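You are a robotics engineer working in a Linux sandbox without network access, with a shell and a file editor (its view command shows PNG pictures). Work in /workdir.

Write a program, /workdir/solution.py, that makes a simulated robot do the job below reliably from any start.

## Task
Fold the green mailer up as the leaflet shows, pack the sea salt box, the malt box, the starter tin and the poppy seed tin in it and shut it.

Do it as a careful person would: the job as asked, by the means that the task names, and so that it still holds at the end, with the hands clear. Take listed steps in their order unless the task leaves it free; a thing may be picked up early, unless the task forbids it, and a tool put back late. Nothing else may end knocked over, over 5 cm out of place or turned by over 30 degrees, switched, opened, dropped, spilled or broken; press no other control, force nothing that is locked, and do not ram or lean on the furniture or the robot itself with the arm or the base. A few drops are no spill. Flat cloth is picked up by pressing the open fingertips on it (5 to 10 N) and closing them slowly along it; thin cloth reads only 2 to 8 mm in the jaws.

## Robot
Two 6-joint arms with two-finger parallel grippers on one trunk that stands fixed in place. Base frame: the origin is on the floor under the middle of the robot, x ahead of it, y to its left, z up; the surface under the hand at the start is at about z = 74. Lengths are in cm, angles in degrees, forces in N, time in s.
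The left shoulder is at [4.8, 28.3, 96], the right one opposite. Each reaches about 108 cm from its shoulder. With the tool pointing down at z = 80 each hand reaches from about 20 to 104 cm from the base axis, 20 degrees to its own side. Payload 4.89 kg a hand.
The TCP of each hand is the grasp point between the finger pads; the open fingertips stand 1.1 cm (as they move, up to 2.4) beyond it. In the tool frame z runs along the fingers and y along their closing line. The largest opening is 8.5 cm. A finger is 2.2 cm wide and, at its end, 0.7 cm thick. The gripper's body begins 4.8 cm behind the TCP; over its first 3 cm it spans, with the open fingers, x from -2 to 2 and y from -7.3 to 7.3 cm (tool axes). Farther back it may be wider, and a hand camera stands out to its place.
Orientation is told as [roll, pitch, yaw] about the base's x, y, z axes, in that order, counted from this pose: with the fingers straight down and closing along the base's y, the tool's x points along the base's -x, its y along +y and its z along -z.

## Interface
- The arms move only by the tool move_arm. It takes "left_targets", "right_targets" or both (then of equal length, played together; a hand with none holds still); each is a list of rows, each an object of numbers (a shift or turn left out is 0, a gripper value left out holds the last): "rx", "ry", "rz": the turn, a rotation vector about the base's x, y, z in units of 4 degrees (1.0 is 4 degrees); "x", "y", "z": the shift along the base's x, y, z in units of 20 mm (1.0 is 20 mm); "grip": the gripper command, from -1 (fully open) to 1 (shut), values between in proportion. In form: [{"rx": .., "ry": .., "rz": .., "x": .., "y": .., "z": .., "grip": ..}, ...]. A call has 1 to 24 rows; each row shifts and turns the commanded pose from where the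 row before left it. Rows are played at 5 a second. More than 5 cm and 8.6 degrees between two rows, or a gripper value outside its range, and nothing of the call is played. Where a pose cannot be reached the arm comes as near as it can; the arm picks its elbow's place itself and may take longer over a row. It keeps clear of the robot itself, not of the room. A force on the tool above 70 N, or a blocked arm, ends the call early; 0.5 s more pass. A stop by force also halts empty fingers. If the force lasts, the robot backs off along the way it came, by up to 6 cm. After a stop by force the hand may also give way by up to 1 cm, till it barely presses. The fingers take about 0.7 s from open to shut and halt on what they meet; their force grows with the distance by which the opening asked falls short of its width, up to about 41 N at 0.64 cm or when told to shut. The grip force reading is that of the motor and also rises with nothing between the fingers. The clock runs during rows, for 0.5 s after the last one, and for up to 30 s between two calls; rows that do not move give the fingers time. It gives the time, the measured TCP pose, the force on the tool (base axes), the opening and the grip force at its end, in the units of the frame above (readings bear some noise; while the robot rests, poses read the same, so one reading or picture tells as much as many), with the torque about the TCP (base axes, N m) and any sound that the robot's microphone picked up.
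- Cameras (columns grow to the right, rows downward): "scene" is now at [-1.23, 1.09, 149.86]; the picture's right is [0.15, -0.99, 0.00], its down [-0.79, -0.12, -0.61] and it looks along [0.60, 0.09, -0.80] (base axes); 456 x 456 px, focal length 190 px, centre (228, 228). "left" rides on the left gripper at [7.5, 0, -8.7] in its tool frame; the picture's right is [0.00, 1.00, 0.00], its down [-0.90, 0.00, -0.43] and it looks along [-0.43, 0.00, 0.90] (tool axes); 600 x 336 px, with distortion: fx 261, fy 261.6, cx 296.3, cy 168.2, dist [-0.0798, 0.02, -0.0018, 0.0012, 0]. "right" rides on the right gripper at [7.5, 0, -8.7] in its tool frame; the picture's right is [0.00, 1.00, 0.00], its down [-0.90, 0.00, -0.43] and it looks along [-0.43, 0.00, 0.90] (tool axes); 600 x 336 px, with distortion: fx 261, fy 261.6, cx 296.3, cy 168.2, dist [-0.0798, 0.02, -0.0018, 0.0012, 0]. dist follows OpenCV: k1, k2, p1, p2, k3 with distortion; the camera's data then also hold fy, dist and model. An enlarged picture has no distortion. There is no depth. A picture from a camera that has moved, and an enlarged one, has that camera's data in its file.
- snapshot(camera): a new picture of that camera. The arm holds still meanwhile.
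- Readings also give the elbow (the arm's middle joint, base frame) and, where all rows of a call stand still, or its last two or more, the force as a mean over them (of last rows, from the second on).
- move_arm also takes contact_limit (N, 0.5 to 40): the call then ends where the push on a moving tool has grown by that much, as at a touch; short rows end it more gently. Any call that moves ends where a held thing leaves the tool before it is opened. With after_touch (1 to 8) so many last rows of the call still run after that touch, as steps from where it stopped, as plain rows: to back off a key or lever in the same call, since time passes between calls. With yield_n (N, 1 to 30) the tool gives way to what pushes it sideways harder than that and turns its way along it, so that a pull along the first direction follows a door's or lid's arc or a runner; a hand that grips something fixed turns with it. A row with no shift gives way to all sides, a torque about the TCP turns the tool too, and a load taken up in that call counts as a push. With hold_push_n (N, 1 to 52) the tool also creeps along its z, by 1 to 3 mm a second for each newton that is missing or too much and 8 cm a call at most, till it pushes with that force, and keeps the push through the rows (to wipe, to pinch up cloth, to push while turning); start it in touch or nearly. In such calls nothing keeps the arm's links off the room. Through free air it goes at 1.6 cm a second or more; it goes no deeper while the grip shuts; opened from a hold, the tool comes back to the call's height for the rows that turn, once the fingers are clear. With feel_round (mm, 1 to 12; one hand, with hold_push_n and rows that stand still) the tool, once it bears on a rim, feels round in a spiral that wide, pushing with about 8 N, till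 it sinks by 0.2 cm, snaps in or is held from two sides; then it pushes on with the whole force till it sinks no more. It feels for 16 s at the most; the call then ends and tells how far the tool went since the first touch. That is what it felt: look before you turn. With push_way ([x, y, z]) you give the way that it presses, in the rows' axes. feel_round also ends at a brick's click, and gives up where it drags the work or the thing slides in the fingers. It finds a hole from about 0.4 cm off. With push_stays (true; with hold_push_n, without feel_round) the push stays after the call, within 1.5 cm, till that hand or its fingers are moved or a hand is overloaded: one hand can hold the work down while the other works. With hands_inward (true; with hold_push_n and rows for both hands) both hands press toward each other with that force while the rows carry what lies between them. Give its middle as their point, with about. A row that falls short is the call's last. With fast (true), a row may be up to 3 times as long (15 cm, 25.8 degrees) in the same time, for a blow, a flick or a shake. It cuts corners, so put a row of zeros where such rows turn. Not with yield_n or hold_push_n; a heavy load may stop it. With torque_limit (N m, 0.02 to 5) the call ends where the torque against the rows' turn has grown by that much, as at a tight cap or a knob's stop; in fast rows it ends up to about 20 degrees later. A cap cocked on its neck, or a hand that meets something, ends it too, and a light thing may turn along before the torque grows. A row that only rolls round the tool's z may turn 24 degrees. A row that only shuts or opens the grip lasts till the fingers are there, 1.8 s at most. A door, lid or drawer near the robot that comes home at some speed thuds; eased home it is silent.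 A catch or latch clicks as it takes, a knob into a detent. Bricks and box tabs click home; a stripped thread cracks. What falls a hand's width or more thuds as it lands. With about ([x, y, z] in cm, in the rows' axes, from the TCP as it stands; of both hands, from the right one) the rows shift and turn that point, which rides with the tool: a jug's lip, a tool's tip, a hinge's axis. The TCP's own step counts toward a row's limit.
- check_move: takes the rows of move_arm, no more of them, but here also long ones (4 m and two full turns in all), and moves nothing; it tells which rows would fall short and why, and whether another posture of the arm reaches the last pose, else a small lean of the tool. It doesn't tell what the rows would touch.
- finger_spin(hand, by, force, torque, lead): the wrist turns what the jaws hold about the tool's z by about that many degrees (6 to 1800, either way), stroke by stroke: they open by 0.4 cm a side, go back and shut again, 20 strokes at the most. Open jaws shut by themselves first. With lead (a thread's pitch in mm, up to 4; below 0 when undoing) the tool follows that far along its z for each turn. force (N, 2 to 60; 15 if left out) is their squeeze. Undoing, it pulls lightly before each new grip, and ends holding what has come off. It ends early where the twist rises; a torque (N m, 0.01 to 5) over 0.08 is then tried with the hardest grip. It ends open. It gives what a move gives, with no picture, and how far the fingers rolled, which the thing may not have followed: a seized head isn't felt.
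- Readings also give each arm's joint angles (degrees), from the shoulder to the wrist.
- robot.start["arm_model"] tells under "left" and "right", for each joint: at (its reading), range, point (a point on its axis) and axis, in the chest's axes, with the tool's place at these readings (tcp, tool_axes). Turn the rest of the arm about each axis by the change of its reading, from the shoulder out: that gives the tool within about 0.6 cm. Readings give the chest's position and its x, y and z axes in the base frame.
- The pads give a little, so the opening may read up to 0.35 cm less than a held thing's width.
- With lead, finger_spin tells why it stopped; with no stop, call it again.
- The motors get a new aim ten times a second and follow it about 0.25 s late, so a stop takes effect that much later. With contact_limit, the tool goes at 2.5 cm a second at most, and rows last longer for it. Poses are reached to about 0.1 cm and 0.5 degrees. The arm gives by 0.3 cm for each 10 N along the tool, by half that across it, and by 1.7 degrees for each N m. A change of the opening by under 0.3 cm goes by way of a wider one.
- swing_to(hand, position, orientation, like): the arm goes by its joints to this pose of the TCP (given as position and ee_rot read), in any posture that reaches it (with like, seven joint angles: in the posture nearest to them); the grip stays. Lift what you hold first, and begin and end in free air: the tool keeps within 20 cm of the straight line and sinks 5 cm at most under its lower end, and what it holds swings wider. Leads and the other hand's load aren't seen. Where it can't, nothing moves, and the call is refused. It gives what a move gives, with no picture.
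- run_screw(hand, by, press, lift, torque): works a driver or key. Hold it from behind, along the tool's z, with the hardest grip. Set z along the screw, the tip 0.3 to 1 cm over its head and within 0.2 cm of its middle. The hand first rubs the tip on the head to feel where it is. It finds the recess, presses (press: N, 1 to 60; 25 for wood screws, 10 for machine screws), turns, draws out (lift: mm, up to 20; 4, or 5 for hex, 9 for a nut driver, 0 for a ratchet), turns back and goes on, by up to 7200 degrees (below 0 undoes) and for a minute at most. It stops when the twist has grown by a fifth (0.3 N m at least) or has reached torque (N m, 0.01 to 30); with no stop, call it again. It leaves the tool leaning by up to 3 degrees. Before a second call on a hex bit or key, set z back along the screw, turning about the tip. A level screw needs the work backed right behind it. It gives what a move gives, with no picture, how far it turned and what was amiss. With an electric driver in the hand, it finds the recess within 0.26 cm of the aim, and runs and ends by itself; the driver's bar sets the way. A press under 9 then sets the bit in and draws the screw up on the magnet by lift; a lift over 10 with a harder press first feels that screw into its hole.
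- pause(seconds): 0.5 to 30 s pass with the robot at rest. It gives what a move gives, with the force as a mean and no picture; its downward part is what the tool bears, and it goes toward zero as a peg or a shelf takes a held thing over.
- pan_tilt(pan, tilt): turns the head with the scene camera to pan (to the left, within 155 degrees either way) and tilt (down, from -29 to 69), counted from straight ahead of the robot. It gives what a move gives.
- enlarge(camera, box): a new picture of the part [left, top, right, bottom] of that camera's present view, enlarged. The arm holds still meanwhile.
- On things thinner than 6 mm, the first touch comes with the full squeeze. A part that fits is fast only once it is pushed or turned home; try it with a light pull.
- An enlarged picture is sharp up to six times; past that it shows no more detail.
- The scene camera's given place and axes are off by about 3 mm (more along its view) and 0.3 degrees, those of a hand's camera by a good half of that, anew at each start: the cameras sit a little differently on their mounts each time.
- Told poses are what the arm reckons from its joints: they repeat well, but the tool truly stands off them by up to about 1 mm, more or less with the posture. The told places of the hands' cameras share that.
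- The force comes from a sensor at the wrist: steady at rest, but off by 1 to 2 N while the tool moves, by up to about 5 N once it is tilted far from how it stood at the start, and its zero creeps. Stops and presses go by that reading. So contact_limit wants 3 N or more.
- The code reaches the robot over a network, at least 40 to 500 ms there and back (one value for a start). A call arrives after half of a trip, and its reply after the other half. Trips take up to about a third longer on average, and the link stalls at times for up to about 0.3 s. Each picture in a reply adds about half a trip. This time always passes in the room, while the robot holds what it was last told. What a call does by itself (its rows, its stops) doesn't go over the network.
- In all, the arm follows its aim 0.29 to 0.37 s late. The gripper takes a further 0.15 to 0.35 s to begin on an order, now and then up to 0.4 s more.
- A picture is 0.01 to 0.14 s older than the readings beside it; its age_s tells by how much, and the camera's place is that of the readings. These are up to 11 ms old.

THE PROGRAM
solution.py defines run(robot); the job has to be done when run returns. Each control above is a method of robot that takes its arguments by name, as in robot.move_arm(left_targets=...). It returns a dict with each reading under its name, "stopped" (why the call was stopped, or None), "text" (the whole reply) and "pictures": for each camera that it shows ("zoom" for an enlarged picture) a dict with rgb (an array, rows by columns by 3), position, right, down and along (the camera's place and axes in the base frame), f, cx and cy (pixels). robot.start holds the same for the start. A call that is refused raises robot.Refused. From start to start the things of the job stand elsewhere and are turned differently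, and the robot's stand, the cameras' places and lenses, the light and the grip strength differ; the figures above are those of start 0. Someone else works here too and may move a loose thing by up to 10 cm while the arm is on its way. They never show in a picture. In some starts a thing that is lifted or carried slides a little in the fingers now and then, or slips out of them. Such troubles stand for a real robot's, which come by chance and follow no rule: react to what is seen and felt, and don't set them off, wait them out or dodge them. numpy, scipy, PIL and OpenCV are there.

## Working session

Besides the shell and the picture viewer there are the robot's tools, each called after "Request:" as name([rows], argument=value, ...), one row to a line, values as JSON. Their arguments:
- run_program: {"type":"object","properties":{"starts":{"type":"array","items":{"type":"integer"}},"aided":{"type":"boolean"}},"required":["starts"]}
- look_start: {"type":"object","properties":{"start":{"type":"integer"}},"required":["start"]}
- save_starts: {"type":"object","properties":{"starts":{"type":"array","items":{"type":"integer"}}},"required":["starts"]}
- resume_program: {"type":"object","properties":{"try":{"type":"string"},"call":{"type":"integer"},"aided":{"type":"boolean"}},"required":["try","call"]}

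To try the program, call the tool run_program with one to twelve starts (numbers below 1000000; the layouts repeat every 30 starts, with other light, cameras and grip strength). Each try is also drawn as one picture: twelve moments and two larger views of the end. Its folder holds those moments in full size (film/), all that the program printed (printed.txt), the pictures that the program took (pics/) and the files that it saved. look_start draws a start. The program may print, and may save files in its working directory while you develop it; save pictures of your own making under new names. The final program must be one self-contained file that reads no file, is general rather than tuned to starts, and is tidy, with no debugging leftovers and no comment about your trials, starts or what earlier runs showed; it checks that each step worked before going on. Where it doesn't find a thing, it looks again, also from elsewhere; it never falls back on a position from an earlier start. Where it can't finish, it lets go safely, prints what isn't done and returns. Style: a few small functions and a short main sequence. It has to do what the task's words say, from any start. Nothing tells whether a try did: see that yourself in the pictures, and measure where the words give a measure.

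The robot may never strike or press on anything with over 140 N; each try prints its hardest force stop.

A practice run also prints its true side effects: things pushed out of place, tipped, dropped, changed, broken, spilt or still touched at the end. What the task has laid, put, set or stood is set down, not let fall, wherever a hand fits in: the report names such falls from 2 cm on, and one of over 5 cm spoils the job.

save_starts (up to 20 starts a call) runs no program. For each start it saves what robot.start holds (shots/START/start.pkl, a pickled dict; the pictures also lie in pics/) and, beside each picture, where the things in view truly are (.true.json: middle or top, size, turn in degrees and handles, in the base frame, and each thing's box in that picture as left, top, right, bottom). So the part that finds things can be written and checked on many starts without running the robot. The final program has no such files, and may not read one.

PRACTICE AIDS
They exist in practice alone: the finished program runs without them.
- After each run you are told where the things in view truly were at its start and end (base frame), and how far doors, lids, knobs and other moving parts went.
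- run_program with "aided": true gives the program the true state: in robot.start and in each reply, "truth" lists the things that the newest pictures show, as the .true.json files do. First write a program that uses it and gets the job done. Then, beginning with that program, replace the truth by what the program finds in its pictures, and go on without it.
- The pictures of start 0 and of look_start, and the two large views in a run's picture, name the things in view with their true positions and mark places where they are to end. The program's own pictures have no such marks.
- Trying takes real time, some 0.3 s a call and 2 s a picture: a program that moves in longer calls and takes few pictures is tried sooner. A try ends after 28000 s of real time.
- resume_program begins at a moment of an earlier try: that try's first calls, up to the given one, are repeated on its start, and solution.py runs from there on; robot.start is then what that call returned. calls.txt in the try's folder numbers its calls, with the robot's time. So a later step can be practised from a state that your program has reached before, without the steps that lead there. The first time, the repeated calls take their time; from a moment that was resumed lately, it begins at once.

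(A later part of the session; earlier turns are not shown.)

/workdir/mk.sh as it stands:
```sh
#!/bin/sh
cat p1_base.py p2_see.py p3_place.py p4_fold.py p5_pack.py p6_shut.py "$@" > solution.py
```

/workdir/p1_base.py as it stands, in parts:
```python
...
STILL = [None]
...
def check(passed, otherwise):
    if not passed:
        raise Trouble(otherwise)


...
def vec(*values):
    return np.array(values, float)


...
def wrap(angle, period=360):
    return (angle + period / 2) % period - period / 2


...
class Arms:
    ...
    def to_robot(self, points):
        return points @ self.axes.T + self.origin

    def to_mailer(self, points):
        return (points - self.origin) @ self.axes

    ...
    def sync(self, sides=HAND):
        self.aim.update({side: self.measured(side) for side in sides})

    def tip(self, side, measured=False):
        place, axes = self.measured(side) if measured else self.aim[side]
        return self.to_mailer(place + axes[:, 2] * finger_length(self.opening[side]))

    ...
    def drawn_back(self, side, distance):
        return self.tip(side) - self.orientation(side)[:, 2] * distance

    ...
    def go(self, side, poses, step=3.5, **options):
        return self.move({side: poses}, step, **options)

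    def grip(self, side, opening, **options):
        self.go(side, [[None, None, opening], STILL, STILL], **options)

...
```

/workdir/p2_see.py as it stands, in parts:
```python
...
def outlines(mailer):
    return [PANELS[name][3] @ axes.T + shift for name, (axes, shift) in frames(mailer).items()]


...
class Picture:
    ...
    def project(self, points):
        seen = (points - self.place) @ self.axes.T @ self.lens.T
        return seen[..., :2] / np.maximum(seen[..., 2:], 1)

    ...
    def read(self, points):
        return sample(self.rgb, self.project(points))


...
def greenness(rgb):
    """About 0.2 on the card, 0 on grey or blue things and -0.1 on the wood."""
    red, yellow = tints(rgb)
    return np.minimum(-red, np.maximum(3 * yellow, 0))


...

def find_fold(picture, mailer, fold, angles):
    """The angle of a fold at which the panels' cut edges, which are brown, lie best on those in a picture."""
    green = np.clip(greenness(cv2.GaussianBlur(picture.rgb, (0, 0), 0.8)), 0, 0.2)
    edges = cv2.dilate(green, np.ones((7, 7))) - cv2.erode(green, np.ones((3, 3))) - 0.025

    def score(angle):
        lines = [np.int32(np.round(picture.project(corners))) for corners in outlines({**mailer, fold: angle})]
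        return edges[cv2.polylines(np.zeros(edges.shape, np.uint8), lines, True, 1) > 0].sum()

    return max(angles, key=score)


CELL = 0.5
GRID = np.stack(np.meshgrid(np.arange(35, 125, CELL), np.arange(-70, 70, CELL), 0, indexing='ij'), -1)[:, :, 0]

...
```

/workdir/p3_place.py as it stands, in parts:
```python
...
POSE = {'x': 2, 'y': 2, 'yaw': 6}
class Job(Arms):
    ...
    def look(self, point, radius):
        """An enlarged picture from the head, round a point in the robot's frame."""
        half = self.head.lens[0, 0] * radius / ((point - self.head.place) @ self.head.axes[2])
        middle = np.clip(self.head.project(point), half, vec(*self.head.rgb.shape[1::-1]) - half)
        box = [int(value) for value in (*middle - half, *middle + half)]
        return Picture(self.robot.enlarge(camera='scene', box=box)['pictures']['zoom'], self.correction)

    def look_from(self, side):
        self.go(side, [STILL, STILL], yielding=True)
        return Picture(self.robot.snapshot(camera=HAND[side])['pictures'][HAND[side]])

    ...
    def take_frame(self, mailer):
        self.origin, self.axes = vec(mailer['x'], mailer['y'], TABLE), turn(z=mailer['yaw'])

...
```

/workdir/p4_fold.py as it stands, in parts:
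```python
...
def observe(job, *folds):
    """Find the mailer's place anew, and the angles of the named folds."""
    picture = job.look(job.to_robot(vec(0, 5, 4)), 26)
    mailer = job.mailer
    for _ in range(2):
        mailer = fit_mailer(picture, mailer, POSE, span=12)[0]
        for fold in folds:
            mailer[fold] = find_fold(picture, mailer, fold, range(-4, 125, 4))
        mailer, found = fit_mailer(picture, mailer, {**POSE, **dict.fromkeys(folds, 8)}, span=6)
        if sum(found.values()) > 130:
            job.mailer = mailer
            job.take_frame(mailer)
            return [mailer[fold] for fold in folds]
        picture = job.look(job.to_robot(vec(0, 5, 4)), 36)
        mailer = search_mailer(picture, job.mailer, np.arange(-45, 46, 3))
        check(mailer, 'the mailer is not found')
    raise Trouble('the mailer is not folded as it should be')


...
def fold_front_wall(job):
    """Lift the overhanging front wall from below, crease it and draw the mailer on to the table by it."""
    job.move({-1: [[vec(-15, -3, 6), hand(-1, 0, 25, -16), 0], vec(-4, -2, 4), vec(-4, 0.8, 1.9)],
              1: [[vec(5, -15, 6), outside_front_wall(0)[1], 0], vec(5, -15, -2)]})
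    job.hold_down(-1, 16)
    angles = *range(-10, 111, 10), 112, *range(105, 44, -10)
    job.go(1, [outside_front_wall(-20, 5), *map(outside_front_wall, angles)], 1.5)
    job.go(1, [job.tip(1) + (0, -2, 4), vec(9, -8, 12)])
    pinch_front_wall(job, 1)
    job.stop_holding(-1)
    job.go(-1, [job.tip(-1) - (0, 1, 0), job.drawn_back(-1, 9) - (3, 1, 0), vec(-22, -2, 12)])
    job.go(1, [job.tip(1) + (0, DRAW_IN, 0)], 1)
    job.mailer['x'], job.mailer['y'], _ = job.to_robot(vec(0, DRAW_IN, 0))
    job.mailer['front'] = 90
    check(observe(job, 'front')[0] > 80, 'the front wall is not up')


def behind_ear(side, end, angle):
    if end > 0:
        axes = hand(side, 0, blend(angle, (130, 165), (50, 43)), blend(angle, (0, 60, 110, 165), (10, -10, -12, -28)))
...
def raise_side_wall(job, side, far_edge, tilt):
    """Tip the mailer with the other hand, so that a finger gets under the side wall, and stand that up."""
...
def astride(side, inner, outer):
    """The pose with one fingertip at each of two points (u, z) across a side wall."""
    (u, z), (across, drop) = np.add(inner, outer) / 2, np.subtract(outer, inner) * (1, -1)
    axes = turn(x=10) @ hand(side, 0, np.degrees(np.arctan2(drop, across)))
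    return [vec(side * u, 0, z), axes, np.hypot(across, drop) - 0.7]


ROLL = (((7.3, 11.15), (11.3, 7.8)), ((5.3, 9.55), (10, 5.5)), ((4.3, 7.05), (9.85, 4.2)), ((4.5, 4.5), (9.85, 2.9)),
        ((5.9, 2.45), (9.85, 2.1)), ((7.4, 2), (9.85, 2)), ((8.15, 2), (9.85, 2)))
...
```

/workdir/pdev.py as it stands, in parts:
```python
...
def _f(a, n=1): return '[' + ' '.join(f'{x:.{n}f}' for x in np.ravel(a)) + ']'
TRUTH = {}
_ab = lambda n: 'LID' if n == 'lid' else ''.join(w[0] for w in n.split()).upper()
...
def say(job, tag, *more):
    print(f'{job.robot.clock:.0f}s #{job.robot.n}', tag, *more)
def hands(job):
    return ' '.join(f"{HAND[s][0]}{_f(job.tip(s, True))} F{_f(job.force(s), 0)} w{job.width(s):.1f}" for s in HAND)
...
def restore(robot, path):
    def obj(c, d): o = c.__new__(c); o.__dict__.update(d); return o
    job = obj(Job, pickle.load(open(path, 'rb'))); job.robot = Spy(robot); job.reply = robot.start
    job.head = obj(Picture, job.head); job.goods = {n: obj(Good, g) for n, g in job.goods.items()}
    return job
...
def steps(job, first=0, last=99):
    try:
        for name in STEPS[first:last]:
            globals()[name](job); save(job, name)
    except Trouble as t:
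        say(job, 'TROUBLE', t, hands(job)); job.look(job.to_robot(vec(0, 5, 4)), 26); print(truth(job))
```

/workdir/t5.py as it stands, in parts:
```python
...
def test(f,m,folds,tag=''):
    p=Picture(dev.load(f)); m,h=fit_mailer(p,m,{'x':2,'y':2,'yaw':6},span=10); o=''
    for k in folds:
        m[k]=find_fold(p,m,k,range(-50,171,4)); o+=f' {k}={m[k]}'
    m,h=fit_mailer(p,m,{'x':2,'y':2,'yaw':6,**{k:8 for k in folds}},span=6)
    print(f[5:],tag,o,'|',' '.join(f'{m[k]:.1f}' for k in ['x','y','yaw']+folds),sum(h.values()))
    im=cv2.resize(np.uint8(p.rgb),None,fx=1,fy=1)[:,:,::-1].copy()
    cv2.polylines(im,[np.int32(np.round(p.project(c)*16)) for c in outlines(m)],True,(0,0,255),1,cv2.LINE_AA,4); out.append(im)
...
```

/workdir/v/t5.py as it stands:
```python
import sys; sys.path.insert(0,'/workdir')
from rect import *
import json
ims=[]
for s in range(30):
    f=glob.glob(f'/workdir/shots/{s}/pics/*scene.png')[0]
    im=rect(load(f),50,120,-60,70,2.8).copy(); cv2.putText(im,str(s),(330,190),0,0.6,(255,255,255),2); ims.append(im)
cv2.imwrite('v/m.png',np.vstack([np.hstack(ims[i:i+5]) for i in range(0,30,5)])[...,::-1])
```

Request:
run_program(starts=[0,27], aided=true)

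```text
start 0: the program ran to its end; ended at 225 s after 109 calls; force stops 0; side effects: kit box front is still touched; picture: runs/060_start0/film.png
truly, at the start (base frame, cm): green mailer middle [77.4, -2.9, 74.1], turned -37.0 degrees; sea salt box middle [69.2, 24.1, 74.9], turned -160.0 degrees; green mailer inside top [77.6, -2.6, 74.3], turned -37.0 degrees; malt box middle [67.5, -29.8, 74.9], turned 172.0 degrees; starter tin middle [86.3, 27.5, 74.9], turned 69.0 degrees; poppy seed tin middle [83.0, -29.1, 74.9], turned 25.0 degrees; green mailer left inner wall middle [62.1, 8.6, 74.1], turned to 0.0 degrees (shut 90.0, open 0.0); green mailer left wall top middle [64.7, 6.6, 74.1], turned to -0.0 degrees (shut 90.0, open 0.0); green mailer left back ear middle [73.3, 10.6, 74.1], turned to 0.0 degrees (shut 90.0, open 0.0); green mailer left outer wall middle [67.5, 4.5, 74.1], turned to -0.0 degrees (shut 90.0, open 0.0); blue handle middle [70.9, 46.0, 77.0], turned 0.0 degrees; green mailer left lid wing middle [79.1, 16.8, 74.1], turned to 0.0 degrees (shut 90.0, open 0.0); blue t-shirt middle [74.7, -63.5, 76.2], its own corners (two of the hem, then the upper outer ends) [[79.8, -61.2, 74.3], [74.3, -64.1, 74.2], [71.5, -57.3, 74.1], [79.1, -75.0, 74.1]], the middle of its top edge [70.2, -67.0, 74.2], 22% lying open; green mailer left front ear middle [63.3, -2.7, 74.1], turned to -0.0 degrees (shut 90.0, open 0.0); green mailer right front ear middle [81.5, -16.3, 74.1], turned to -0.0 degrees (shut 90.0, open 0.0); red handle middle [80.9, 45.0, 77.0], turned 0.0 degrees
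truly, at the end (base frame, cm): green mailer middle [71.5, -2.8, 74.1], turned -87.0 degrees; sea salt box middle [69.3, 28.5, 74.9], turned -180.0 degrees; green mailer inside top [71.9, -2.8, 74.3], turned -87.0 degrees; starter tin middle [86.3, 27.5, 74.9], turned 69.0 degrees; green mailer front wall middle [66.1, -3.1, 77.2], turned to 89.8 degrees (shut 90.0, open 0.0); green mailer right front ear middle [66.6, -14.4, 77.1], turned to 0.0 degrees (shut 90.0, open 0.0); green mailer right outer wall middle [72.0, -15.2, 74.2], turned to 0.0 degrees (shut 90.0, open 0.0); green mailer back wall middle [76.9, -2.6, 77.2], turned to 88.7 degrees (shut 90.0, open 0.0); green mailer right wall top middle [72.2, -18.6, 74.2], turned to 0.0 degrees (shut 90.0, open 0.0); green mailer right lid wing middle [77.5, -13.0, 85.5], turned to 0.0 degrees (shut 90.0, open 0.0); green mailer lid middle [77.1, -2.5, 85.5], turned to 0.8 degrees (shut 90.0, open 0.0); green mailer right back ear middle [78.8, -13.5, 77.0], turned to -33.5 degrees (shut 90.0, open 0.0); green mailer right inner wall middle [72.4, -21.9, 74.2], turned to 0.0 degrees (shut 90.0, open 0.0); green mailer left front ear middle [65.5, 8.3, 77.1], turned to 0.1 degrees (shut 90.0, open 0.0); green mailer left inner wall middle [70.6, 16.3, 74.2], turned to 0.4 degrees (shut 90.0, open 0.0); green mailer left wall top middle [70.7, 13.0, 74.2], turned to -0.5 degrees (shut 90.0, open 0.0)
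truly, parts that move: green mailer left inner wall turns from 90 (shut) to 0 (open) degrees: 0 at the start, 0 to 0.6 on the way, 0.4 at the end; green mailer left wall top turns from 90 (shut) to 0 (open) degrees: -0 at the start, -0.5 to -0 on the way, -0.5 at the end; green mailer left back ear turns from 90 (shut) to 0 (open) degrees: 0 at the start, -68.8 to 0 on the way, -33.5 at the end; green mailer left outer wall turns from 90 (shut) to 0 (open) degrees: -0 at the start, -0 to 0.2 on the way, 0.1 at the end; green mailer left lid wing turns from 90 (shut) to 0 (open) degrees: 0 at the start, 0 to 0 on the way, 0 at the end; green mailer left front ear turns from 90 (shut) to 0 (open) degrees: -0 at the start, -0 to 0.1 on the way, 0.1 at the end; green mailer right front ear turns from 90 (shut) to 0 (open) degrees: -0 at the start, -0 to -0 on the way, 0 at the end; green mailer back wall turns from 90 (shut) to 0 (open) degrees: -0 at the start, -0.2 to 160.6 on the way, 88.7 at the end
23s #11 calibrate edge [59.90 0.12] corr [0.62 -0.19 0.00]
26s #15 choose_goal [66.9 -4.0 -89.9] from [77.5 -2.9 -36.6] err [0.00 0.14] 0.4 | malt[68 -30]m0.09 e[0.3 -0.1] popp[84 -29]m0.18 e[0.7 -0.2] sea [70 24]m0.06 e[0.3 0.0] star[87 28]m0.16 e[0.7 0.2]
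42s #25 pick_up [-98.1 18.0 3.8] w3.78 malt[67 -30]m0.09 e[-0.0 -0.0]
53s #29 put_down True [33.0 21.5 0.6]
86s #43 slide_blank [-8 22 14 -6] from [77.5 -2.9 -36.6] to [65.9 -3.0 -89.9] l[-11.4 22.2 0.2] F[0 0 1] w0.0 r[15.1 -8.2 0.2] F[-0 0 1] w0.0 None
107s #57 pick_up [-70.1 8.0 3.8] w3.78 sea [69 24]m0.05 e[0.3 0.1]
115s #61 put_down True [-32.5 2.7 0.6]
117s #65 place_blank [66.7 -3.1 -88.6] err [0.01 0.08] 0.4 | 
117s #65 SAVED place_blank
   stop: stopped in row 2 (left hand): the held thing left the tool; the commanded pose is now the measured one
151s #78 observe [66.6 -2.9 -86.9] e[0.1 0.2]0 back=45/46
   stop: stopped in row 2 (left hand): the held thing left the tool; the commanded pose is now the measured one
194s #96 observe [66.4 -2.9 -87.3] e[0.0 0.1]-0 back=95/94
194s #96 SAVED fold_back_wall
224s #108 observe [71.6 -2.8 -87.3] e[0.0 0.2]-0 front=48/90
224s #108 TROUBLE the front wall is not up l[-22.1 -7.1 12.0] F[0 1 -1] w0.0 r[4.8 -5.5 3.6] F[-1 -2 5] w0.3
err [0.00 0.06] -0.3 | BW=89 FW=90 LBE=-34 RBE=-34

start 27: the program ran to its end; ended at 277 s after 144 calls; force stops 0; side effects: kit box front is still touched; picture: runs/060_start27/film.png
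truly, at the start (base frame, cm): green mailer middle [82.5, 7.1, 74.1], turned 58.0 degrees; sea salt box middle [84.7, 31.1, 74.9], turned 159.0 degrees; green mailer inside top [82.2, 7.3, 74.3], turned 58.0 degrees; malt box middle [90.8, -29.1, 74.9], turned -41.0 degrees; starter tin middle [78.8, 39.1, 74.9], turned 97.0 degrees; poppy seed tin middle [76.1, -28.5, 74.9], turned 124.0 degrees; green mailer left inner wall middle [72.4, -9.1, 74.1], turned to 0.0 degrees (shut 90.0, open 0.0); green mailer left wall top middle [74.1, -6.3, 74.1], turned to 0.0 degrees (shut 90.0, open 0.0); green mailer left outer wall middle [75.9, -3.4, 74.1], turned to -0.0 degrees (shut 90.0, open 0.0); green mailer left front ear middle [83.5, -7.0, 74.1], turned to -0.0 degrees (shut 90.0, open 0.0); blue handle middle [75.9, 51.0, 77.0], turned 0.0 degrees; green mailer tuck flap middle [61.6, 20.2, 74.1], turned to -0.0 degrees (shut 90.0, open 0.0); green mailer left back ear middle [69.4, 1.9, 74.1], turned to 0.0 degrees (shut 90.0, open 0.0); green mailer right lid wing middle [73.8, 24.8, 74.1], turned to 0.0 degrees (shut 90.0, open 0.0); green mailer lid middle [68.3, 16.0, 74.1], turned to -0.0 degrees (shut 90.0, open 0.0); yellow handle middle [74.9, 59.5, 77.0], turned 0.0 degrees
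truly, at the end (base frame, cm): green mailer middle [76.2, 1.8, 74.2], turned -92.0 degrees; sea salt box middle [88.0, 35.0, 74.9], turned 179.0 degrees; green mailer inside top [76.6, 1.8, 74.3], turned -92.0 degrees; malt box middle [90.8, -29.1, 74.9], turned -41.0 degrees; starter tin middle [78.8, 39.1, 74.9], turned 97.0 degrees; poppy seed tin middle [76.1, -28.5, 74.9], turned 124.0 degrees; green mailer front wall middle [70.8, 2.0, 77.2], turned to 89.8 degrees (shut 90.0, open 0.0); green mailer right front ear middle [70.4, -9.4, 77.1], turned to 0.3 degrees (shut 90.0, open 0.0); green mailer right outer wall middle [75.8, -10.6, 74.2], turned to 0.1 degrees (shut 90.0, open 0.0); green mailer back wall middle [81.7, 1.6, 77.2], turned to 88.1 degrees (shut 90.0, open 0.0); green mailer right wall top middle [75.7, -14.0, 74.2], turned to -0.6 degrees (shut 90.0, open 0.0); green mailer right lid wing middle [81.6, -8.8, 85.5], turned to 0.0 degrees (shut 90.0, open 0.0); green mailer lid middle [81.9, 1.6, 85.5], turned to 0.7 degrees (shut 90.0, open 0.0); green mailer right back ear middle [82.6, -9.4, 77.0], turned to -32.6 degrees (shut 90.0, open 0.0); green mailer right inner wall middle [75.6, -17.3, 74.2], turned to 0.5 degrees (shut 90.0, open 0.0); green mailer left front ear middle [71.1, 13.3, 77.1], turned to 0.1 degrees (shut 90.0, open 0.0)
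truly, parts that move: green mailer left inner wall turns from 90 (shut) to 0 (open) degrees: 0 at the start, 0 to 0 on the way, -0 at the end; green mailer left wall top turns from 90 (shut) to 0 (open) degrees: 0 at the start, 0 to 0.2 on the way, 0.2 at the end; green mailer left outer wall turns from 90 (shut) to 0 (open) degrees: -0 at the start, -0.6 to 0.2 on the way, 0.2 at the end; green mailer left front ear turns from 90 (shut) to 0 (open) degrees: -0 at the start, -1 to 0.1 on the way, 0.1 at the end; green mailer tuck flap turns from 90 (shut) to 0 (open) degrees: -0 at the start, -0 to 1.6 on the way, 1.3 at the end; green mailer left back ear turns from 90 (shut) to 0 (open) degrees: 0 at the start, -68.9 to 0 on the way, -32.7 at the end; green mailer right lid wing turns from 90 (shut) to 0 (open) degrees: 0 at the start, 0 to 0 on the way, 0 at the end; green mailer lid turns from 90 (shut) to 0 (open) degrees: -0 at the start, -0.1 to 6.9 on the way, 0.7 at the end
20s #11 calibrate edge [64.80 -0.25] corr [-0.83 -0.58 0.00]
22s #15 choose_goal [71.8 2.0 -90.2] from [82.3 7.1 58.1] err [-0.00 -0.25] 0.1 | malt[91 -29]m0.08 e[-0.0 -0.1] popp[76 -29]m0.18 e[0.3 -0.4] sea [85 31]m0.05 e[-0.0 0.3] star[79 40]m0.14 e[0.3 0.5]
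37s #25 pick_up [-109.8 8.0 3.8] w3.84 sea [85 31]m0.06 e[0.1 -0.1]
44s #29 put_down True [-33.1 16.0 0.6]
70s #42 slide_blank [8 22 -14 -6] from [82.2 7.1 58.1] to [77.1 1.3 -16.1] l[-25.3 11.8 0.3] F[1 2 4] w0.0 r[9.7 -3.7 0.1] F[-1 -0 0] w0.0 STOPPED
97s #56 slide_blank [8 22 -14 -6] from [79.4 3.4 19.4] to [76.9 1.5 -15.5] l[-19.7 20.8 0.2] F[1 -0 0] w0.0 r[3.8 -12.0 0.2] F[-1 0 -0] w0.0 None
128s #70 slide_blank [-8 22 14 -6] from [76.2 2.3 -11.1] to [76.1 1.6 -65.5] l[-18.7 21.1 0.1] F[1 -0 -0] w0.0 r[18.0 4.6 0.1] F[-1 0 -0] w0.0 None
152s #83 slide_blank [-14 -6 14 6] from [76.0 1.5 -63.2] to [76.0 2.0 -90.3] l[-15.7 -3.4 0.2] F[0 0 -0] w0.0 r[15.6 11.8 0.1] F[-1 -0 0] w0.0 None
174s #96 slide_blank [-14 6 14 6] from [75.7 2.7 -89.8] to [71.8 2.0 -90.2] l[-15.6 7.7 0.1] F[0 -1 -0] w0.0 r[15.7 7.6 0.2] F[-1 -0 -0] w0.0 None
178s #100 place_blank [71.5 2.4 -90.2] err [0.01 -0.36] -0.2 | 
178s #100 SAVED place_blank
   stop: stopped in row 2 (right hand): the held thing left the tool; the commanded pose is now the measured one
208s #113 observe [71.3 2.1 -92.4] e[0.0 -0.3]-0 back=49/46
   stop: stopped in row 2 (right hand): the held thing left the tool; the commanded pose is now the measured one
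248s #131 observe [71.2 2.0 -91.9] e[0.1 -0.3]0 back=94/93
248s #131 SAVED fold_back_wall
277s #143 observe [75.9 1.8 -91.8] e[0.0 -0.3]0 front=44/90
277s #143 TROUBLE the front wall is not up l[-22.1 -6.7 11.9] F[-0 -1 -1] w0.0 r[5.0 -5.2 3.7] F[-0 -3 8] w0.3
err [0.00 -0.27] 0.2 | BW=88 FW=90 LBE=-33 RBE=-33
```

```bash
cd /workdir && python - <<'E'
s=open('p2_see.py').read()
a=s.index('def find_fold'); b=s.index('CELL = 0.5')
s=s[:a]+'''def find_fold(picture, mailer, fold, angles):
    """The angle of a fold at which the panels' cut edges, which are brown, lie best on those in a picture."""
    def lines(panels, width):
        pixels = [np.int32(np.round(picture.project(corners))) for corners in panels]
        return cv2.polylines(np.zeros(green.shape, np.uint8), pixels, True, 1, width) > 0

    green = np.clip(greenness(cv2.GaussianBlur(picture.rgb, (0, 0), 0.8)), 0, 0.2)
    edges = cv2.dilate(green, np.ones((7, 7))) - cv2.erode(green, np.ones((3, 3))) - 0.025
    flat, bent = (outlines({**mailer, fold: angle}) for angle in (0, 90))
    edges[lines([one for one, other in zip(flat, bent) if np.allclose(one, other)], 9)] = 0
    return max(angles, key=lambda angle: edges[lines(outlines({**mailer, fold: angle}), 1)].sum())


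'''+s[b:]
open('p2_see.py','w').write(s)
s=open('p4_fold.py').read()
s=s.replace("""    check(observe(job, 'front')[0] > 80, 'the front wall is not up')
""","""    check(observe(job, 'front')[0] > 80, 'the front wall is not up')
    felt = np.clip(job.tip(1, measured=True)[1] + 5.45, -0.5, 0.5)  # the jaws place the wall better than the head does
    job.correction = job.correction[0], job.correction[1] + job.axes[:, 1] * felt
    observe(job)
""")
open('p4_fold.py','w').write(s)
s=open('t5.py').read().replace("range(-50,171,4)","range(-4,125,4)"); open('t5.py','w').write(s)
E
python t5.py; ls runs/060_start0; sed -n '95,97p' runs/060_start0/calls.txt
cat > main.py <<'E'
def run(robot):
    steps(restore(robot,'/workdir/runs/060_start0/job_fold_back_wall.pkl'),2)
E
./mk.sh pdev.py main.py
```

```text
034_start13/pics/082_zoom.png 96  back=96 | 67.5 1.1 -88.2 96.7 366
038_start13/pics/102_zoom.png 97 -37 0  back=92 ('back ear', -1)=100 ('front ear', -1)=0 | 73.5 1.0 -88.6 91.2 100.0 -0.4 317
038_start13/pics/110_zoom.png 82 84 0  back=84 ('back ear', -1)=100 ('front ear', -1)=0 | 73.6 1.1 -88.6 81.1 100.0 -0.3 331
038_start13/pics/117_zoom.png 82 84 86  back=84 ('back ear', -1)=100 ('front ear', -1)=84 | 73.5 1.0 -88.6 81.9 100.0 84.0 301
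038_start13/pics/132_zoom.png 83 81 0  back=80 ('back ear', 1)=80 ('front ear', 1)=-4 | 73.6 1.1 -88.1 81.5 80.8 -0.6 334
038_start13/pics/139_zoom.png 83 81 88  back=84 ('back ear', 1)=80 ('front ear', 1)=100 | 73.6 1.1 -88.1 82.8 80.9 100.0 309
039_start13/pics/207_zoom.png 85 90 90 0 0  back=84 ('outer', 1)=88 ('outer', -1)=80 ('wing', 1)=4 ('wing', -1)=8 | 73.9 1.1 -88.5 84.4 89.0 88.5 0.7 3.5 321
046_start13/pics/314_zoom.png 85 98  back=84 ('wing', -1)=92 | 73.8 1.2 -90.0 83.1 93.2 233
049_start13/pics/322_zoom.png 92 83 87  lid=80 front=84 flap=112 | 74.7 1.1 -92.1 81.2 83.1 112.0 294
calls.txt
film
film.png
job_fold_back_wall.pkl
job_place_blank.pkl
pics
printed.txt
solution.py
95 194.1 s move_arm
96 194.4 s enlarge
97 198.2 s move_arm
```

Request:
resume_program(try="060_start0", call=96, aided=true)

```text
start 0: the program ran to its end; ended at 373 s after 71 calls; force stops 0; side effects: kit box front is still touched; kit box right front ear is still touched; kit box right back ear is still touched; kit box right inner is still touched; picture: runs/061_start0/film.png
truly, at the start (base frame, cm): green mailer middle [77.4, -2.9, 74.1], turned -37.0 degrees; sea salt box middle [69.2, 24.1, 74.9], turned -160.0 degrees; green mailer inside top [77.6, -2.6, 74.3], turned -37.0 degrees; malt box middle [67.5, -29.8, 74.9], turned 172.0 degrees; starter tin middle [86.3, 27.5, 74.9], turned 69.0 degrees; poppy seed tin middle [83.0, -29.1, 74.9], turned 25.0 degrees; green mailer left inner wall middle [62.1, 8.6, 74.1], turned to 0.0 degrees (shut 90.0, open 0.0); green mailer left wall top middle [64.7, 6.6, 74.1], turned to -0.0 degrees (shut 90.0, open 0.0); green mailer left back ear middle [73.3, 10.6, 74.1], turned to 0.0 degrees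 (shut 90.0, open 0.0); green mailer left outer wall middle [67.5, 4.5, 74.1], turned to -0.0 degrees (shut 90.0, open 0.0); blue handle middle [70.9, 46.0, 77.0], turned 0.0 degrees; green mailer left lid wing middle [79.1, 16.8, 74.1], turned to 0.0 degrees (shut 90.0, open 0.0); blue t-shirt middle [74.7, -63.5, 76.2], its own corners (two of the hem, then the upper outer ends) [[79.8, -61.2, 74.3], [74.3, -64.1, 74.2], [71.5, -57.3, 74.1], [79.1, -75.0, 74.1]], the middle of its top edge [70.2, -67.0, 74.2], 22% lying open; green mailer left front ear middle [63.3, -2.7, 74.1], turned to -0.0 degrees (shut 90.0, open 0.0); green mailer right front ear middle [81.5, -16.3, 74.1], turned to -0.0 degrees (shut 90.0, open 0.0); red handle middle [80.9, 45.0, 77.0], turned 0.0 degrees
truly, at the end (base frame, cm): green mailer middle [71.7, -2.8, 74.2], turned -87.0 degrees; sea salt box middle [69.3, 28.5, 74.9], turned -180.0 degrees; green mailer inside top [72.1, -2.8, 74.4], turned -87.0 degrees; malt box middle [88.6, -37.0, 74.9], turned -180.0 degrees; starter tin middle [86.3, 27.5, 74.9], turned 69.0 degrees; poppy seed tin middle [83.0, -29.1, 74.9], turned 25.0 degrees; green mailer right front ear middle [69.0, -12.1, 77.2], turned to 85.5 degrees (shut 90.0, open 0.0); green mailer right back ear middle [75.5, -11.8, 77.4], turned to 85.5 degrees (shut 90.0, open 0.0); green mailer right inner wall middle [72.4, -16.4, 77.9], turned to 64.7 degrees (shut 90.0, open 0.0); green mailer right outer wall middle [72.3, -15.1, 74.6], turned to 7.2 degrees (shut 90.0, open 0.0); green mailer left front ear middle [68.1, 6.5, 77.2], turned to 80.3 degrees (shut 90.0, open 0.0); green mailer front wall middle [66.2, -3.0, 77.3], turned to 88.0 degrees (shut 90.0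, open 0.0); green mailer right wall top middle [72.4, -18.3, 75.3], turned to 59.1 degrees (shut 90.0, open 0.0); green mailer left back ear middle [74.7, 7.0, 77.3], turned to 75.5 degrees (shut 90.0, open 0.0); green mailer right lid wing middle [79.1, -12.9, 85.4], turned to 0.0 degrees (shut 90.0, open 0.0); green mailer left outer wall middle [71.0, 9.6, 74.2], turned to 0.3 degrees (shut 90.0, open 0.0)
truly, parts that move: green mailer left inner wall turns from 90 (shut) to 0 (open) degrees: 0 at the start, 0 to 0.6 on the way, 0.4 at the end; green mailer left wall top turns from 90 (shut) to 0 (open) degrees: -0 at the start, -0.5 to -0 on the way, -0.5 at the end; green mailer left back ear turns from 90 (shut) to 0 (open) degrees: 0 at the start, -68.8 to 130.6 on the way, 75.5 at the end; green mailer left outer wall turns from 90 (shut) to 0 (open) degrees: -0 at the start, -0 to 6.6 on the way, 0.3 at the end; green mailer left lid wing turns from 90 (shut) to 0 (open) degrees: 0 at the start, 0 to 0 on the way, 0 at the end; green mailer left front ear turns from 90 (shut) to 0 (open) degrees: -0 at the start, -0 to 91.4 on the way, 80.3 at the end; green mailer right front ear turns from 90 (shut) to 0 (open) degrees: -0 at the start, -0 to 89.9 on the way, 85.5 at the end; green mailer back wall turns from 90 (shut) to 0 (open) degrees: -0 at the start, -0.2 to 160.6 on the way, 81 at the end
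224s #12 observe [71.6 -2.8 -87.2] e[0.0 0.2]-0 front=92/90
224s #13 observe [71.4 -2.8 -87.3] e[0.0 -0.1]-0
224s #13 SAVED fold_front_wall
237s #18 observe [71.5 -2.9 -87.3] e[0.1 -0.0]-0 back=80/81 LBE=75/76
248s #23 observe [71.5 -2.9 -87.3] e[0.1 -0.0]-0 back=81/82 LFE=96/80
264s #30 observe [71.6 -2.9 -87.1] e[0.1 0.1]-0
278s #35 observe [71.6 -2.8 -87.0] e[0.0 0.1]0 back=81/81 RBE=75/75
289s #40 observe [71.6 -2.8 -87.0] e[0.0 0.1]-0 back=83/83 RFE=104/80
   stop: stopped in row 6 (right hand): the held thing left the tool; the commanded pose is now the measured one
   stop: stopped in row 9 (right hand): the held thing left the tool; the commanded pose is now the measured one
   stop: stopped in row 2 (right hand): the held thing left the tool; the commanded pose is now the measured one
372s #70 TROUBLE the tabs of the right wall did not lock l[-5.1 -5.4 3.6] F[-0 1 0] w0.3 r[9.0 0.0 2.0] F[-1 -1 1] w1.0
err [0.03 -0.14] -0.0 | BW=81 FW=88 LBE=76 LFE=80 RBE=86 RFE=86 RIW=65 ROW=7 RWT=59
```

View /workdir/runs/061_start0/film.png

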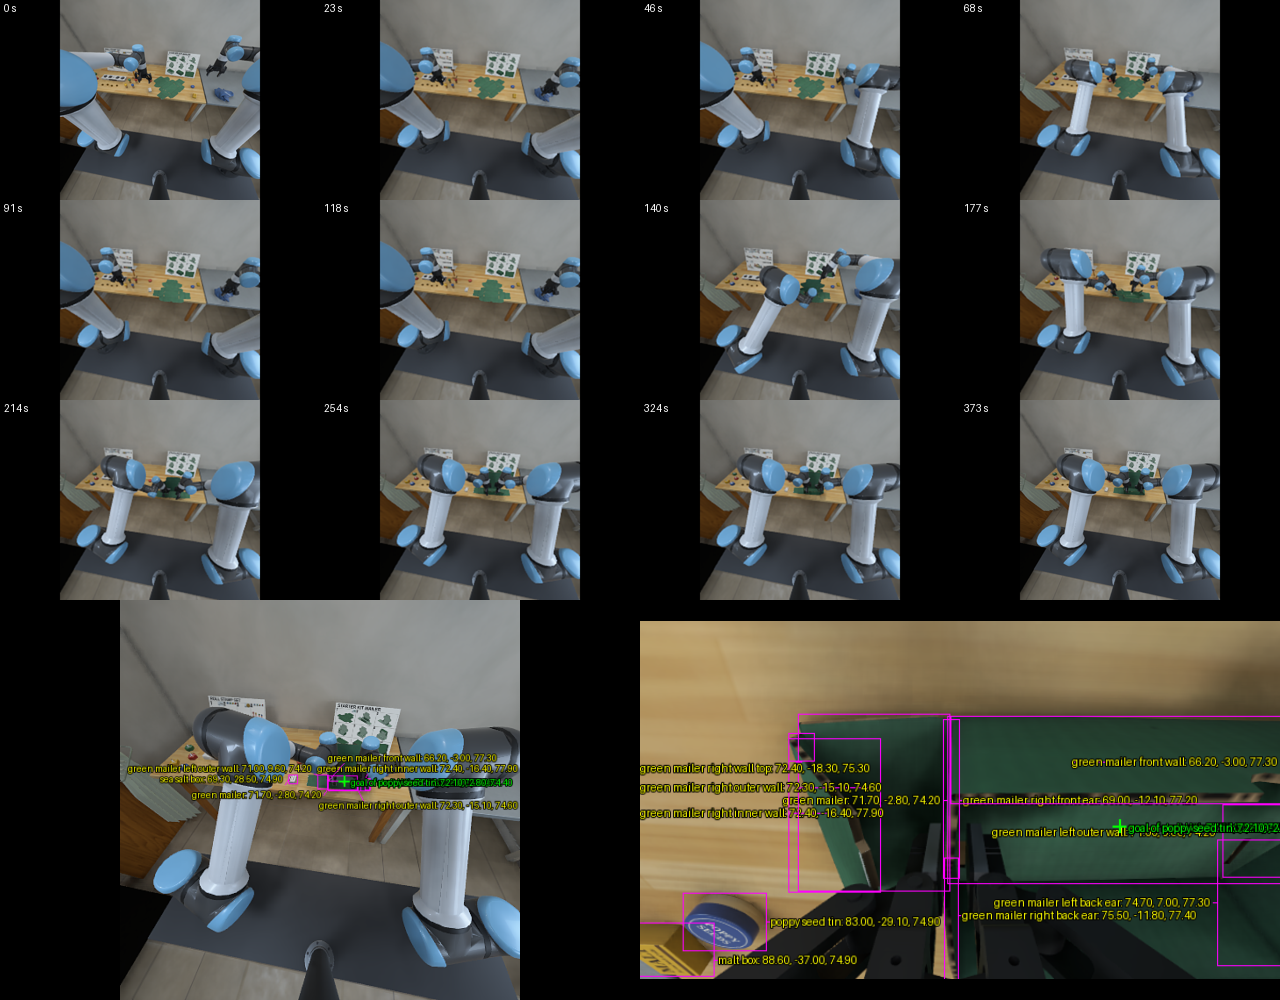

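```bash
cd /workdir && sed -n '133,168p' runs/061_start0/calls.txt | tr '\n' ';'; ls runs/061_start0/film; for r in 036 037; do grep -E "LOOK|top|shut" runs/${r}_start13/printed.txt | cut -c1-170 | tail -14; done
```

```text
133 286.5 s move_arm;134 287.8 s move_arm;135 289.3 s move_arm;136 289.7 s enlarge;137 291.7 s move_arm;138 294.0 s move_arm;139 296.5 s move_arm;140 299.6 s move_arm;141 305.9 s move_arm;142 308.2 s move_arm;143 309.2 s move_arm;144 311.3 s move_arm;145 313.9 s move_arm;146 315.2 s move_arm;147 317.3 s move_arm;148 319.7 s move_arm;149 320.8 s move_arm;150 324.4 s move_arm;151 325.5 s move_arm;152 331.8 s move_arm;153 344.0 s move_arm;154 345.5 s move_arm;155 346.6 s move_arm;156 348.9 s move_arm;157 351.8 s move_arm;158 353.1 s move_arm;159 356.2 s move_arm;160 358.2 s move_arm;161 361.0 s move_arm;162 362.4 s move_arm;163 364.5 s move_arm;164 367.4 s move_arm;165 368.7 s move_arm;166 372.0 s move_arm;167 372.3 s enlarge;00_0s.png
01_23s.png
02_46s.png
03_68s.png
04_91s.png
05_118s.png
06_140s.png
07_177s.png
08_214s.png
09_254s.png
10_324s.png
11_373s.png
  LOOK rel: [0.  0.1 0.2] yaw -88.0 tilt 0  BW=88 FW=90 LBE=-47 LLW=12
  LOOK ear: [0.1 0.1 0.2] yaw -88.0 tilt 0  BW=88 FW=90 LBE=-47 LFE=164 LLW=12
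  LOOK rel: [0.  0.  0.2] yaw -88.0 tilt 0  BW=88 FW=90 LFE=86
  LOOK 95: [0.  0.1 0.2] yaw -88.0 tilt 0  BW=82 FW=89 LBE=-50 LFE=89 LIW=7 LLW=9 LOW=87 LWT=8
  LOOK 60: [0.  0.1 0.2] yaw -88.0 tilt 0  BW=82 FW=90 LBE=-57 LFE=90 LIW=13 LLW=9 LOW=90 LWT=43
  LOOK 90: [0.  0.1 0.2] yaw -88.0 tilt 0  BW=82 FW=90 LBE=-57 LFE=90 LIW=12 LLW=9 LOW=90 LWT=77
  LOOK 120: [0.  0.1 0.1] yaw -88.0 tilt 0  BW=83 FW=89 LBE=-57 LFE=89 LIW=21 LLW=9 LOW=88 LWT=99
  LOOK 150: [0.  0.  0.2] yaw -88.0 tilt 0  BW=83 FW=89 LBE=-58 LFE=89 LIW=53 LLW=9 LOW=89 LWT=98
  LOOK 170: [-0.1  0.1  0.1] yaw -88.0 tilt 0  BW=83 FW=89 LBE=-60 LFE=89 LIW=78 LLW=9 LOW=89 LWT=87
  LOOK 180: [-0.1  0.1  0.1] yaw -88.0 tilt 0  BW=83 FW=89 LBE=-61 LFE=90 LIW=107 LLW=9 LOW=90 LWT=70
shut t=194.4 | l: [-9.04 0.03 2.32] F[1.0 -0.4 6.9] w0.9 | r: [4.69 -5.39 3.69] F[-3.2 -0.3 0.9] w0.3
  LOOK shut: [-0.1  0.1  0.1] yaw -88.0 tilt 0  BW=83 FW=89 LBE=-61 LFE=90 LIW=110 LLW=9 LOW=90 LWT=70
  LOOK down: [-0.1  0.1  0.1] yaw -88.0 tilt 0  BW=83 FW=89 LBE=-61 LFE=90 LIW=110 LLW=9 LOW=90 LWT=70
  LOOK open: [0.  0.1 0.2] yaw -88.0 tilt 0  BW=83 FW=89 LBE=-60 LFE=90 LIW=102 LLW=9 LOW=90 LWT=77
  LOOK wide: [0.  0.1 0.2] yaw -88.0 tilt 0  BW=83 FW=89 LBE=-60 LFE=90 LIW=102 LLW=9 LOW=90 LWT=77
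  LOOK up: [0.  0.1 0.2] yaw -88.0 tilt 0  BW=83 FW=89 LBE=-60 LFE=90 LIW=102 LLW=9 LOW=90 LWT=77
top t=209.3 | l: [-8.85 -0.53 6.77] F[0.2 0.2 1.7] w0.0 | r: [4.81 -5.38 3.67] F[0.3 -0.3 -0.9] w0.3 | heard: click, click
  LOOK top: [0.  0.1 0.2] yaw -88.0 tilt 0  BW=83 FW=89 LBE=-60 LFE=90 LIW=98 LLW=9 LOW=90 LWT=81
  LOOK off: [0.  0.1 0.2] yaw -88.0 tilt 0  BW=83 FW=89 LBE=-60 LFE=90 LIW=98 LLW=9 LOW=90 LWT=81
```

```bash
cd /workdir && sed -i 's/find_fold(picture, mailer, fold, range(-4, 125, 4))/find_fold(picture, mailer, fold, range(-44, 125, 4))/' p4_fold.py && cat >> pdev.py <<'E'
def peek(job, tag, *only):
    job.look(job.to_robot(vec(0, 2, 4)), 22); m = TRUTH['green mailer']
    o = ' '.join(f"{_ab(n)}={t['now']:.0f}" for n, t in sorted(TRUTH.items()) if 'now' in t and (_ab(n) in only or not only and abs(t['now']) > 1.5))
    say(job, tag, _f(job.to_mailer(vec(*m['centre']))), f"{wrap(m['yaw'] - job.mailer['yaw']):.0f}", o, hands(job), job.clicks or '')
def rebase(job, opening, pose=None):
    job.opening = dict(zip((-1, 1), opening)); job.sync()
    if pose: job.mailer.update(zip(POSE, pose)); job.take_frame(job.mailer)
E
cat > main.py <<'E'
def run(robot):
    job=restore(robot,'/workdir/runs/061_start0/job_fold_front_wall.pkl'); rebase(job,(0,0),(71.6,-2.8,-87))
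    K='BW','RBE','RFE','ROW','RWT','RIW'
    raise_side_wall(job, 1, far_edge=22, tilt=7); peek(job,'up',*K)
    for i,(inner, outer) in enumerate(ROLL):
        job.go(1,[astride(1, inner, outer), STILL],0.6)
        if i>1: peek(job,i,*K)
    job.grip(1,0); peek(job,'shut',*K); job.look_from(1)
    job.grip(1,2,yielding=True); peek(job,'2',*K)
    job.grip(1,3,yielding=True); peek(job,'3',*K)
    job.go(1, [job.drawn_back(1, 7)]); peek(job,'up',*K)
E
./mk.sh pdev.py main.py
```

```text
(no output)
```

Request:
resume_program(try="061_start0", call=136, aided=true)

```text
start 0: the program ran to its end; ended at 332 s after 28 calls; force stops 0; side effects: kit box front is still touched; picture: runs/062_start0/film.png
truly, at the start (base frame, cm): green mailer middle [77.4, -2.9, 74.1], turned -37.0 degrees; sea salt box middle [69.2, 24.1, 74.9], turned -160.0 degrees; green mailer inside top [77.6, -2.6, 74.3], turned -37.0 degrees; malt box middle [67.5, -29.8, 74.9], turned 172.0 degrees; starter tin middle [86.3, 27.5, 74.9], turned 69.0 degrees; poppy seed tin middle [83.0, -29.1, 74.9], turned 25.0 degrees; green mailer left inner wall middle [62.1, 8.6, 74.1], turned to 0.0 degrees (shut 90.0, open 0.0); green mailer left wall top middle [64.7, 6.6, 74.1], turned to -0.0 degrees (shut 90.0, open 0.0); green mailer left back ear middle [73.3, 10.6, 74.1], turned to 0.0 degrees (shut 90.0, open 0.0); green mailer left outer wall middle [67.5, 4.5, 74.1], turned to -0.0 degrees (shut 90.0, open 0.0); blue handle middle [70.9, 46.0, 77.0], turned 0.0 degrees; green mailer left lid wing middle [79.1, 16.8, 74.1], turned to 0.0 degrees (shut 90.0, open 0.0); blue t-shirt middle [74.7, -63.5, 76.2], its own corners (two of the hem, then the upper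 outer ends) [[79.8, -61.2, 74.3], [74.3, -64.1, 74.2], [71.5, -57.3, 74.1], [79.1, -75.0, 74.1]], the middle of its top edge [70.2, -67.0, 74.2], 22% lying open; green mailer left front ear middle [63.3, -2.7, 74.1], turned to -0.0 degrees (shut 90.0, open 0.0); green mailer right front ear middle [81.5, -16.3, 74.1], turned to -0.0 degrees (shut 90.0, open 0.0); red handle middle [80.9, 45.0, 77.0], turned 0.0 degrees
truly, at the end (base frame, cm): green mailer middle [71.6, -2.8, 74.2], turned -87.0 degrees; sea salt box middle [69.3, 28.5, 74.9], turned -180.0 degrees; green mailer inside top [72.0, -2.8, 74.3], turned -87.0 degrees; malt box middle [88.6, -37.0, 74.9], turned -180.0 degrees; starter tin middle [86.3, 27.5, 74.9], turned 69.0 degrees; poppy seed tin middle [83.0, -29.1, 74.9], turned 25.0 degrees; green mailer right inner wall middle [72.1, -13.4, 80.8], turned to 68.9 degrees (shut 90.0, open 0.0); green mailer left front ear middle [68.0, 6.4, 77.1], turned to 80.3 degrees (shut 90.0, open 0.0); green mailer front wall middle [66.1, -3.1, 77.2], turned to 88.9 degrees (shut 90.0, open 0.0); green mailer right wall top middle [72.2, -16.1, 79.2], turned to 37.0 degrees (shut 90.0, open 0.0); green mailer right front ear middle [69.0, -12.2, 77.1], turned to 85.5 degrees (shut 90.0, open 0.0); green mailer right lid wing middle [79.1, -12.9, 85.4], turned to 0.0 degrees (shut 90.0, open 0.0); green mailer right outer wall middle [72.1, -14.1, 76.5], turned to 50.2 degrees (shut 90.0, open 0.0); green mailer right back ear middle [75.5, -12.1, 77.4], turned to 80.0 degrees (shut 90.0, open 0.0); green mailer left back ear middle [74.6, 6.9, 77.4], turned to 75.5 degrees (shut 90.0, open 0.0); green mailer left outer wall middle [70.9, 9.5, 74.2],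 turned to 0.4 degrees (shut 90.0, open 0.0)
truly, parts that move: green mailer left inner wall turns from 90 (shut) to 0 (open) degrees: 0 at the start, 0 to 0.5 on the way, 0.4 at the end; green mailer left wall top turns from 90 (shut) to 0 (open) degrees: -0 at the start, -0.5 to -0 on the way, -0.5 at the end; green mailer left back ear turns from 90 (shut) to 0 (open) degrees: 0 at the start, -33.5 to 130.6 on the way, 75.5 at the end; green mailer left outer wall turns from 90 (shut) to 0 (open) degrees: -0 at the start, -0 to 6.9 on the way, 0.4 at the end; green mailer left lid wing turns from 90 (shut) to 0 (open) degrees: 0 at the start, 0 to 0 on the way, 0 at the end; green mailer left front ear turns from 90 (shut) to 0 (open) degrees: -0 at the start, -0 to 91.4 on the way, 80.3 at the end; green mailer right front ear turns from 90 (shut) to 0 (open) degrees: -0 at the start, -0 to 90 on the way, 85.5 at the end; green mailer right inner wall turns from 90 (shut) to 0 (open) degrees: 0 at the start, 0 to 115.7 on the way, 68.9 at the end
299s #5 up [-0.0 -0.1 0.2] 0 BW=83 RBE=89 RFE=89 RIW=5 ROW=89 RWT=6 l[-5.0 -5.5 3.5] F[-1 0 1] w0.3 r[9.0 0.0 11.4] F[-2 0 2] w0.0 
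305s #9 2 [-0.0 -0.1 0.2] 0 BW=83 RBE=90 RFE=90 RIW=26 ROW=90 RWT=62 l[-5.0 -5.5 3.5] F[-1 1 -0] w0.3 r[7.1 0.0 5.6] F[-1 0 4] w5.6 
307s #11 3 [0.1 -0.1 0.2] 0 BW=82 RBE=90 RFE=90 RIW=53 ROW=90 RWT=68 l[-5.0 -5.5 3.5] F[-0 1 1] w0.3 r[7.2 0.1 3.8] F[-2 -1 3] w4.9 
   stop: stopped in row 4 (right hand): the held thing left the tool; the commanded pose is now the measured one
311s #14 4 [-0.0 -0.1 0.2] 0 BW=82 RBE=89 RFE=89 RIW=85 ROW=88 RWT=66 l[-5.0 -5.5 3.5] F[-2 -1 0] w0.3 r[7.9 0.0 2.3] F[1 1 1] w3.3 
314s #16 5 [-0.0 -0.1 0.2] 0 BW=82 RBE=89 RFE=90 RIW=106 ROW=90 RWT=64 l[-5.0 -5.5 3.5] F[-1 -0 0] w0.3 r[8.7 0.0 2.1] F[1 0 0] w1.7 
316s #18 6 [-0.0 -0.1 0.2] 0 BW=82 RBE=90 RFE=90 RIW=115 ROW=90 RWT=65 l[-5.0 -5.5 3.5] F[-1 0 1] w0.3 r[9.0 0.0 2.0] F[1 -1 1] w0.9 
323s #20 shut [-0.0 -0.1 0.2] 0 BW=82 RBE=90 RFE=90 RIW=116 ROW=90 RWT=64 l[-5.0 -5.5 3.5] F[-1 1 0] w0.3 r[9.0 0.0 2.1] F[1 -1 1] w0.9 
327s #24 2 [0.1 -0.1 0.2] 0 BW=82 RBE=89 RFE=90 RIW=110 ROW=90 RWT=61 l[-5.0 -5.5 3.5] F[2 1 1] w0.3 r[9.0 0.0 2.1] F[-1 -1 1] w1.9 
329s #26 3 [0.1 -0.1 0.2] 0 BW=82 RBE=89 RFE=89 RIW=106 ROW=89 RWT=59 l[-5.0 -5.5 3.5] F[1 1 0] w0.3 r[9.0 0.0 2.0] F[-1 -1 0] w3.0 
331s #28 up [-0.0 -0.1 0.2] 0 BW=82 RBE=80 RFE=86 RIW=69 ROW=50 RWT=37 l[-5.0 -5.5 3.5] F[-0 1 1] w0.3 r[9.0 -1.2 8.9] F[-1 -1 0] w3.0
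```

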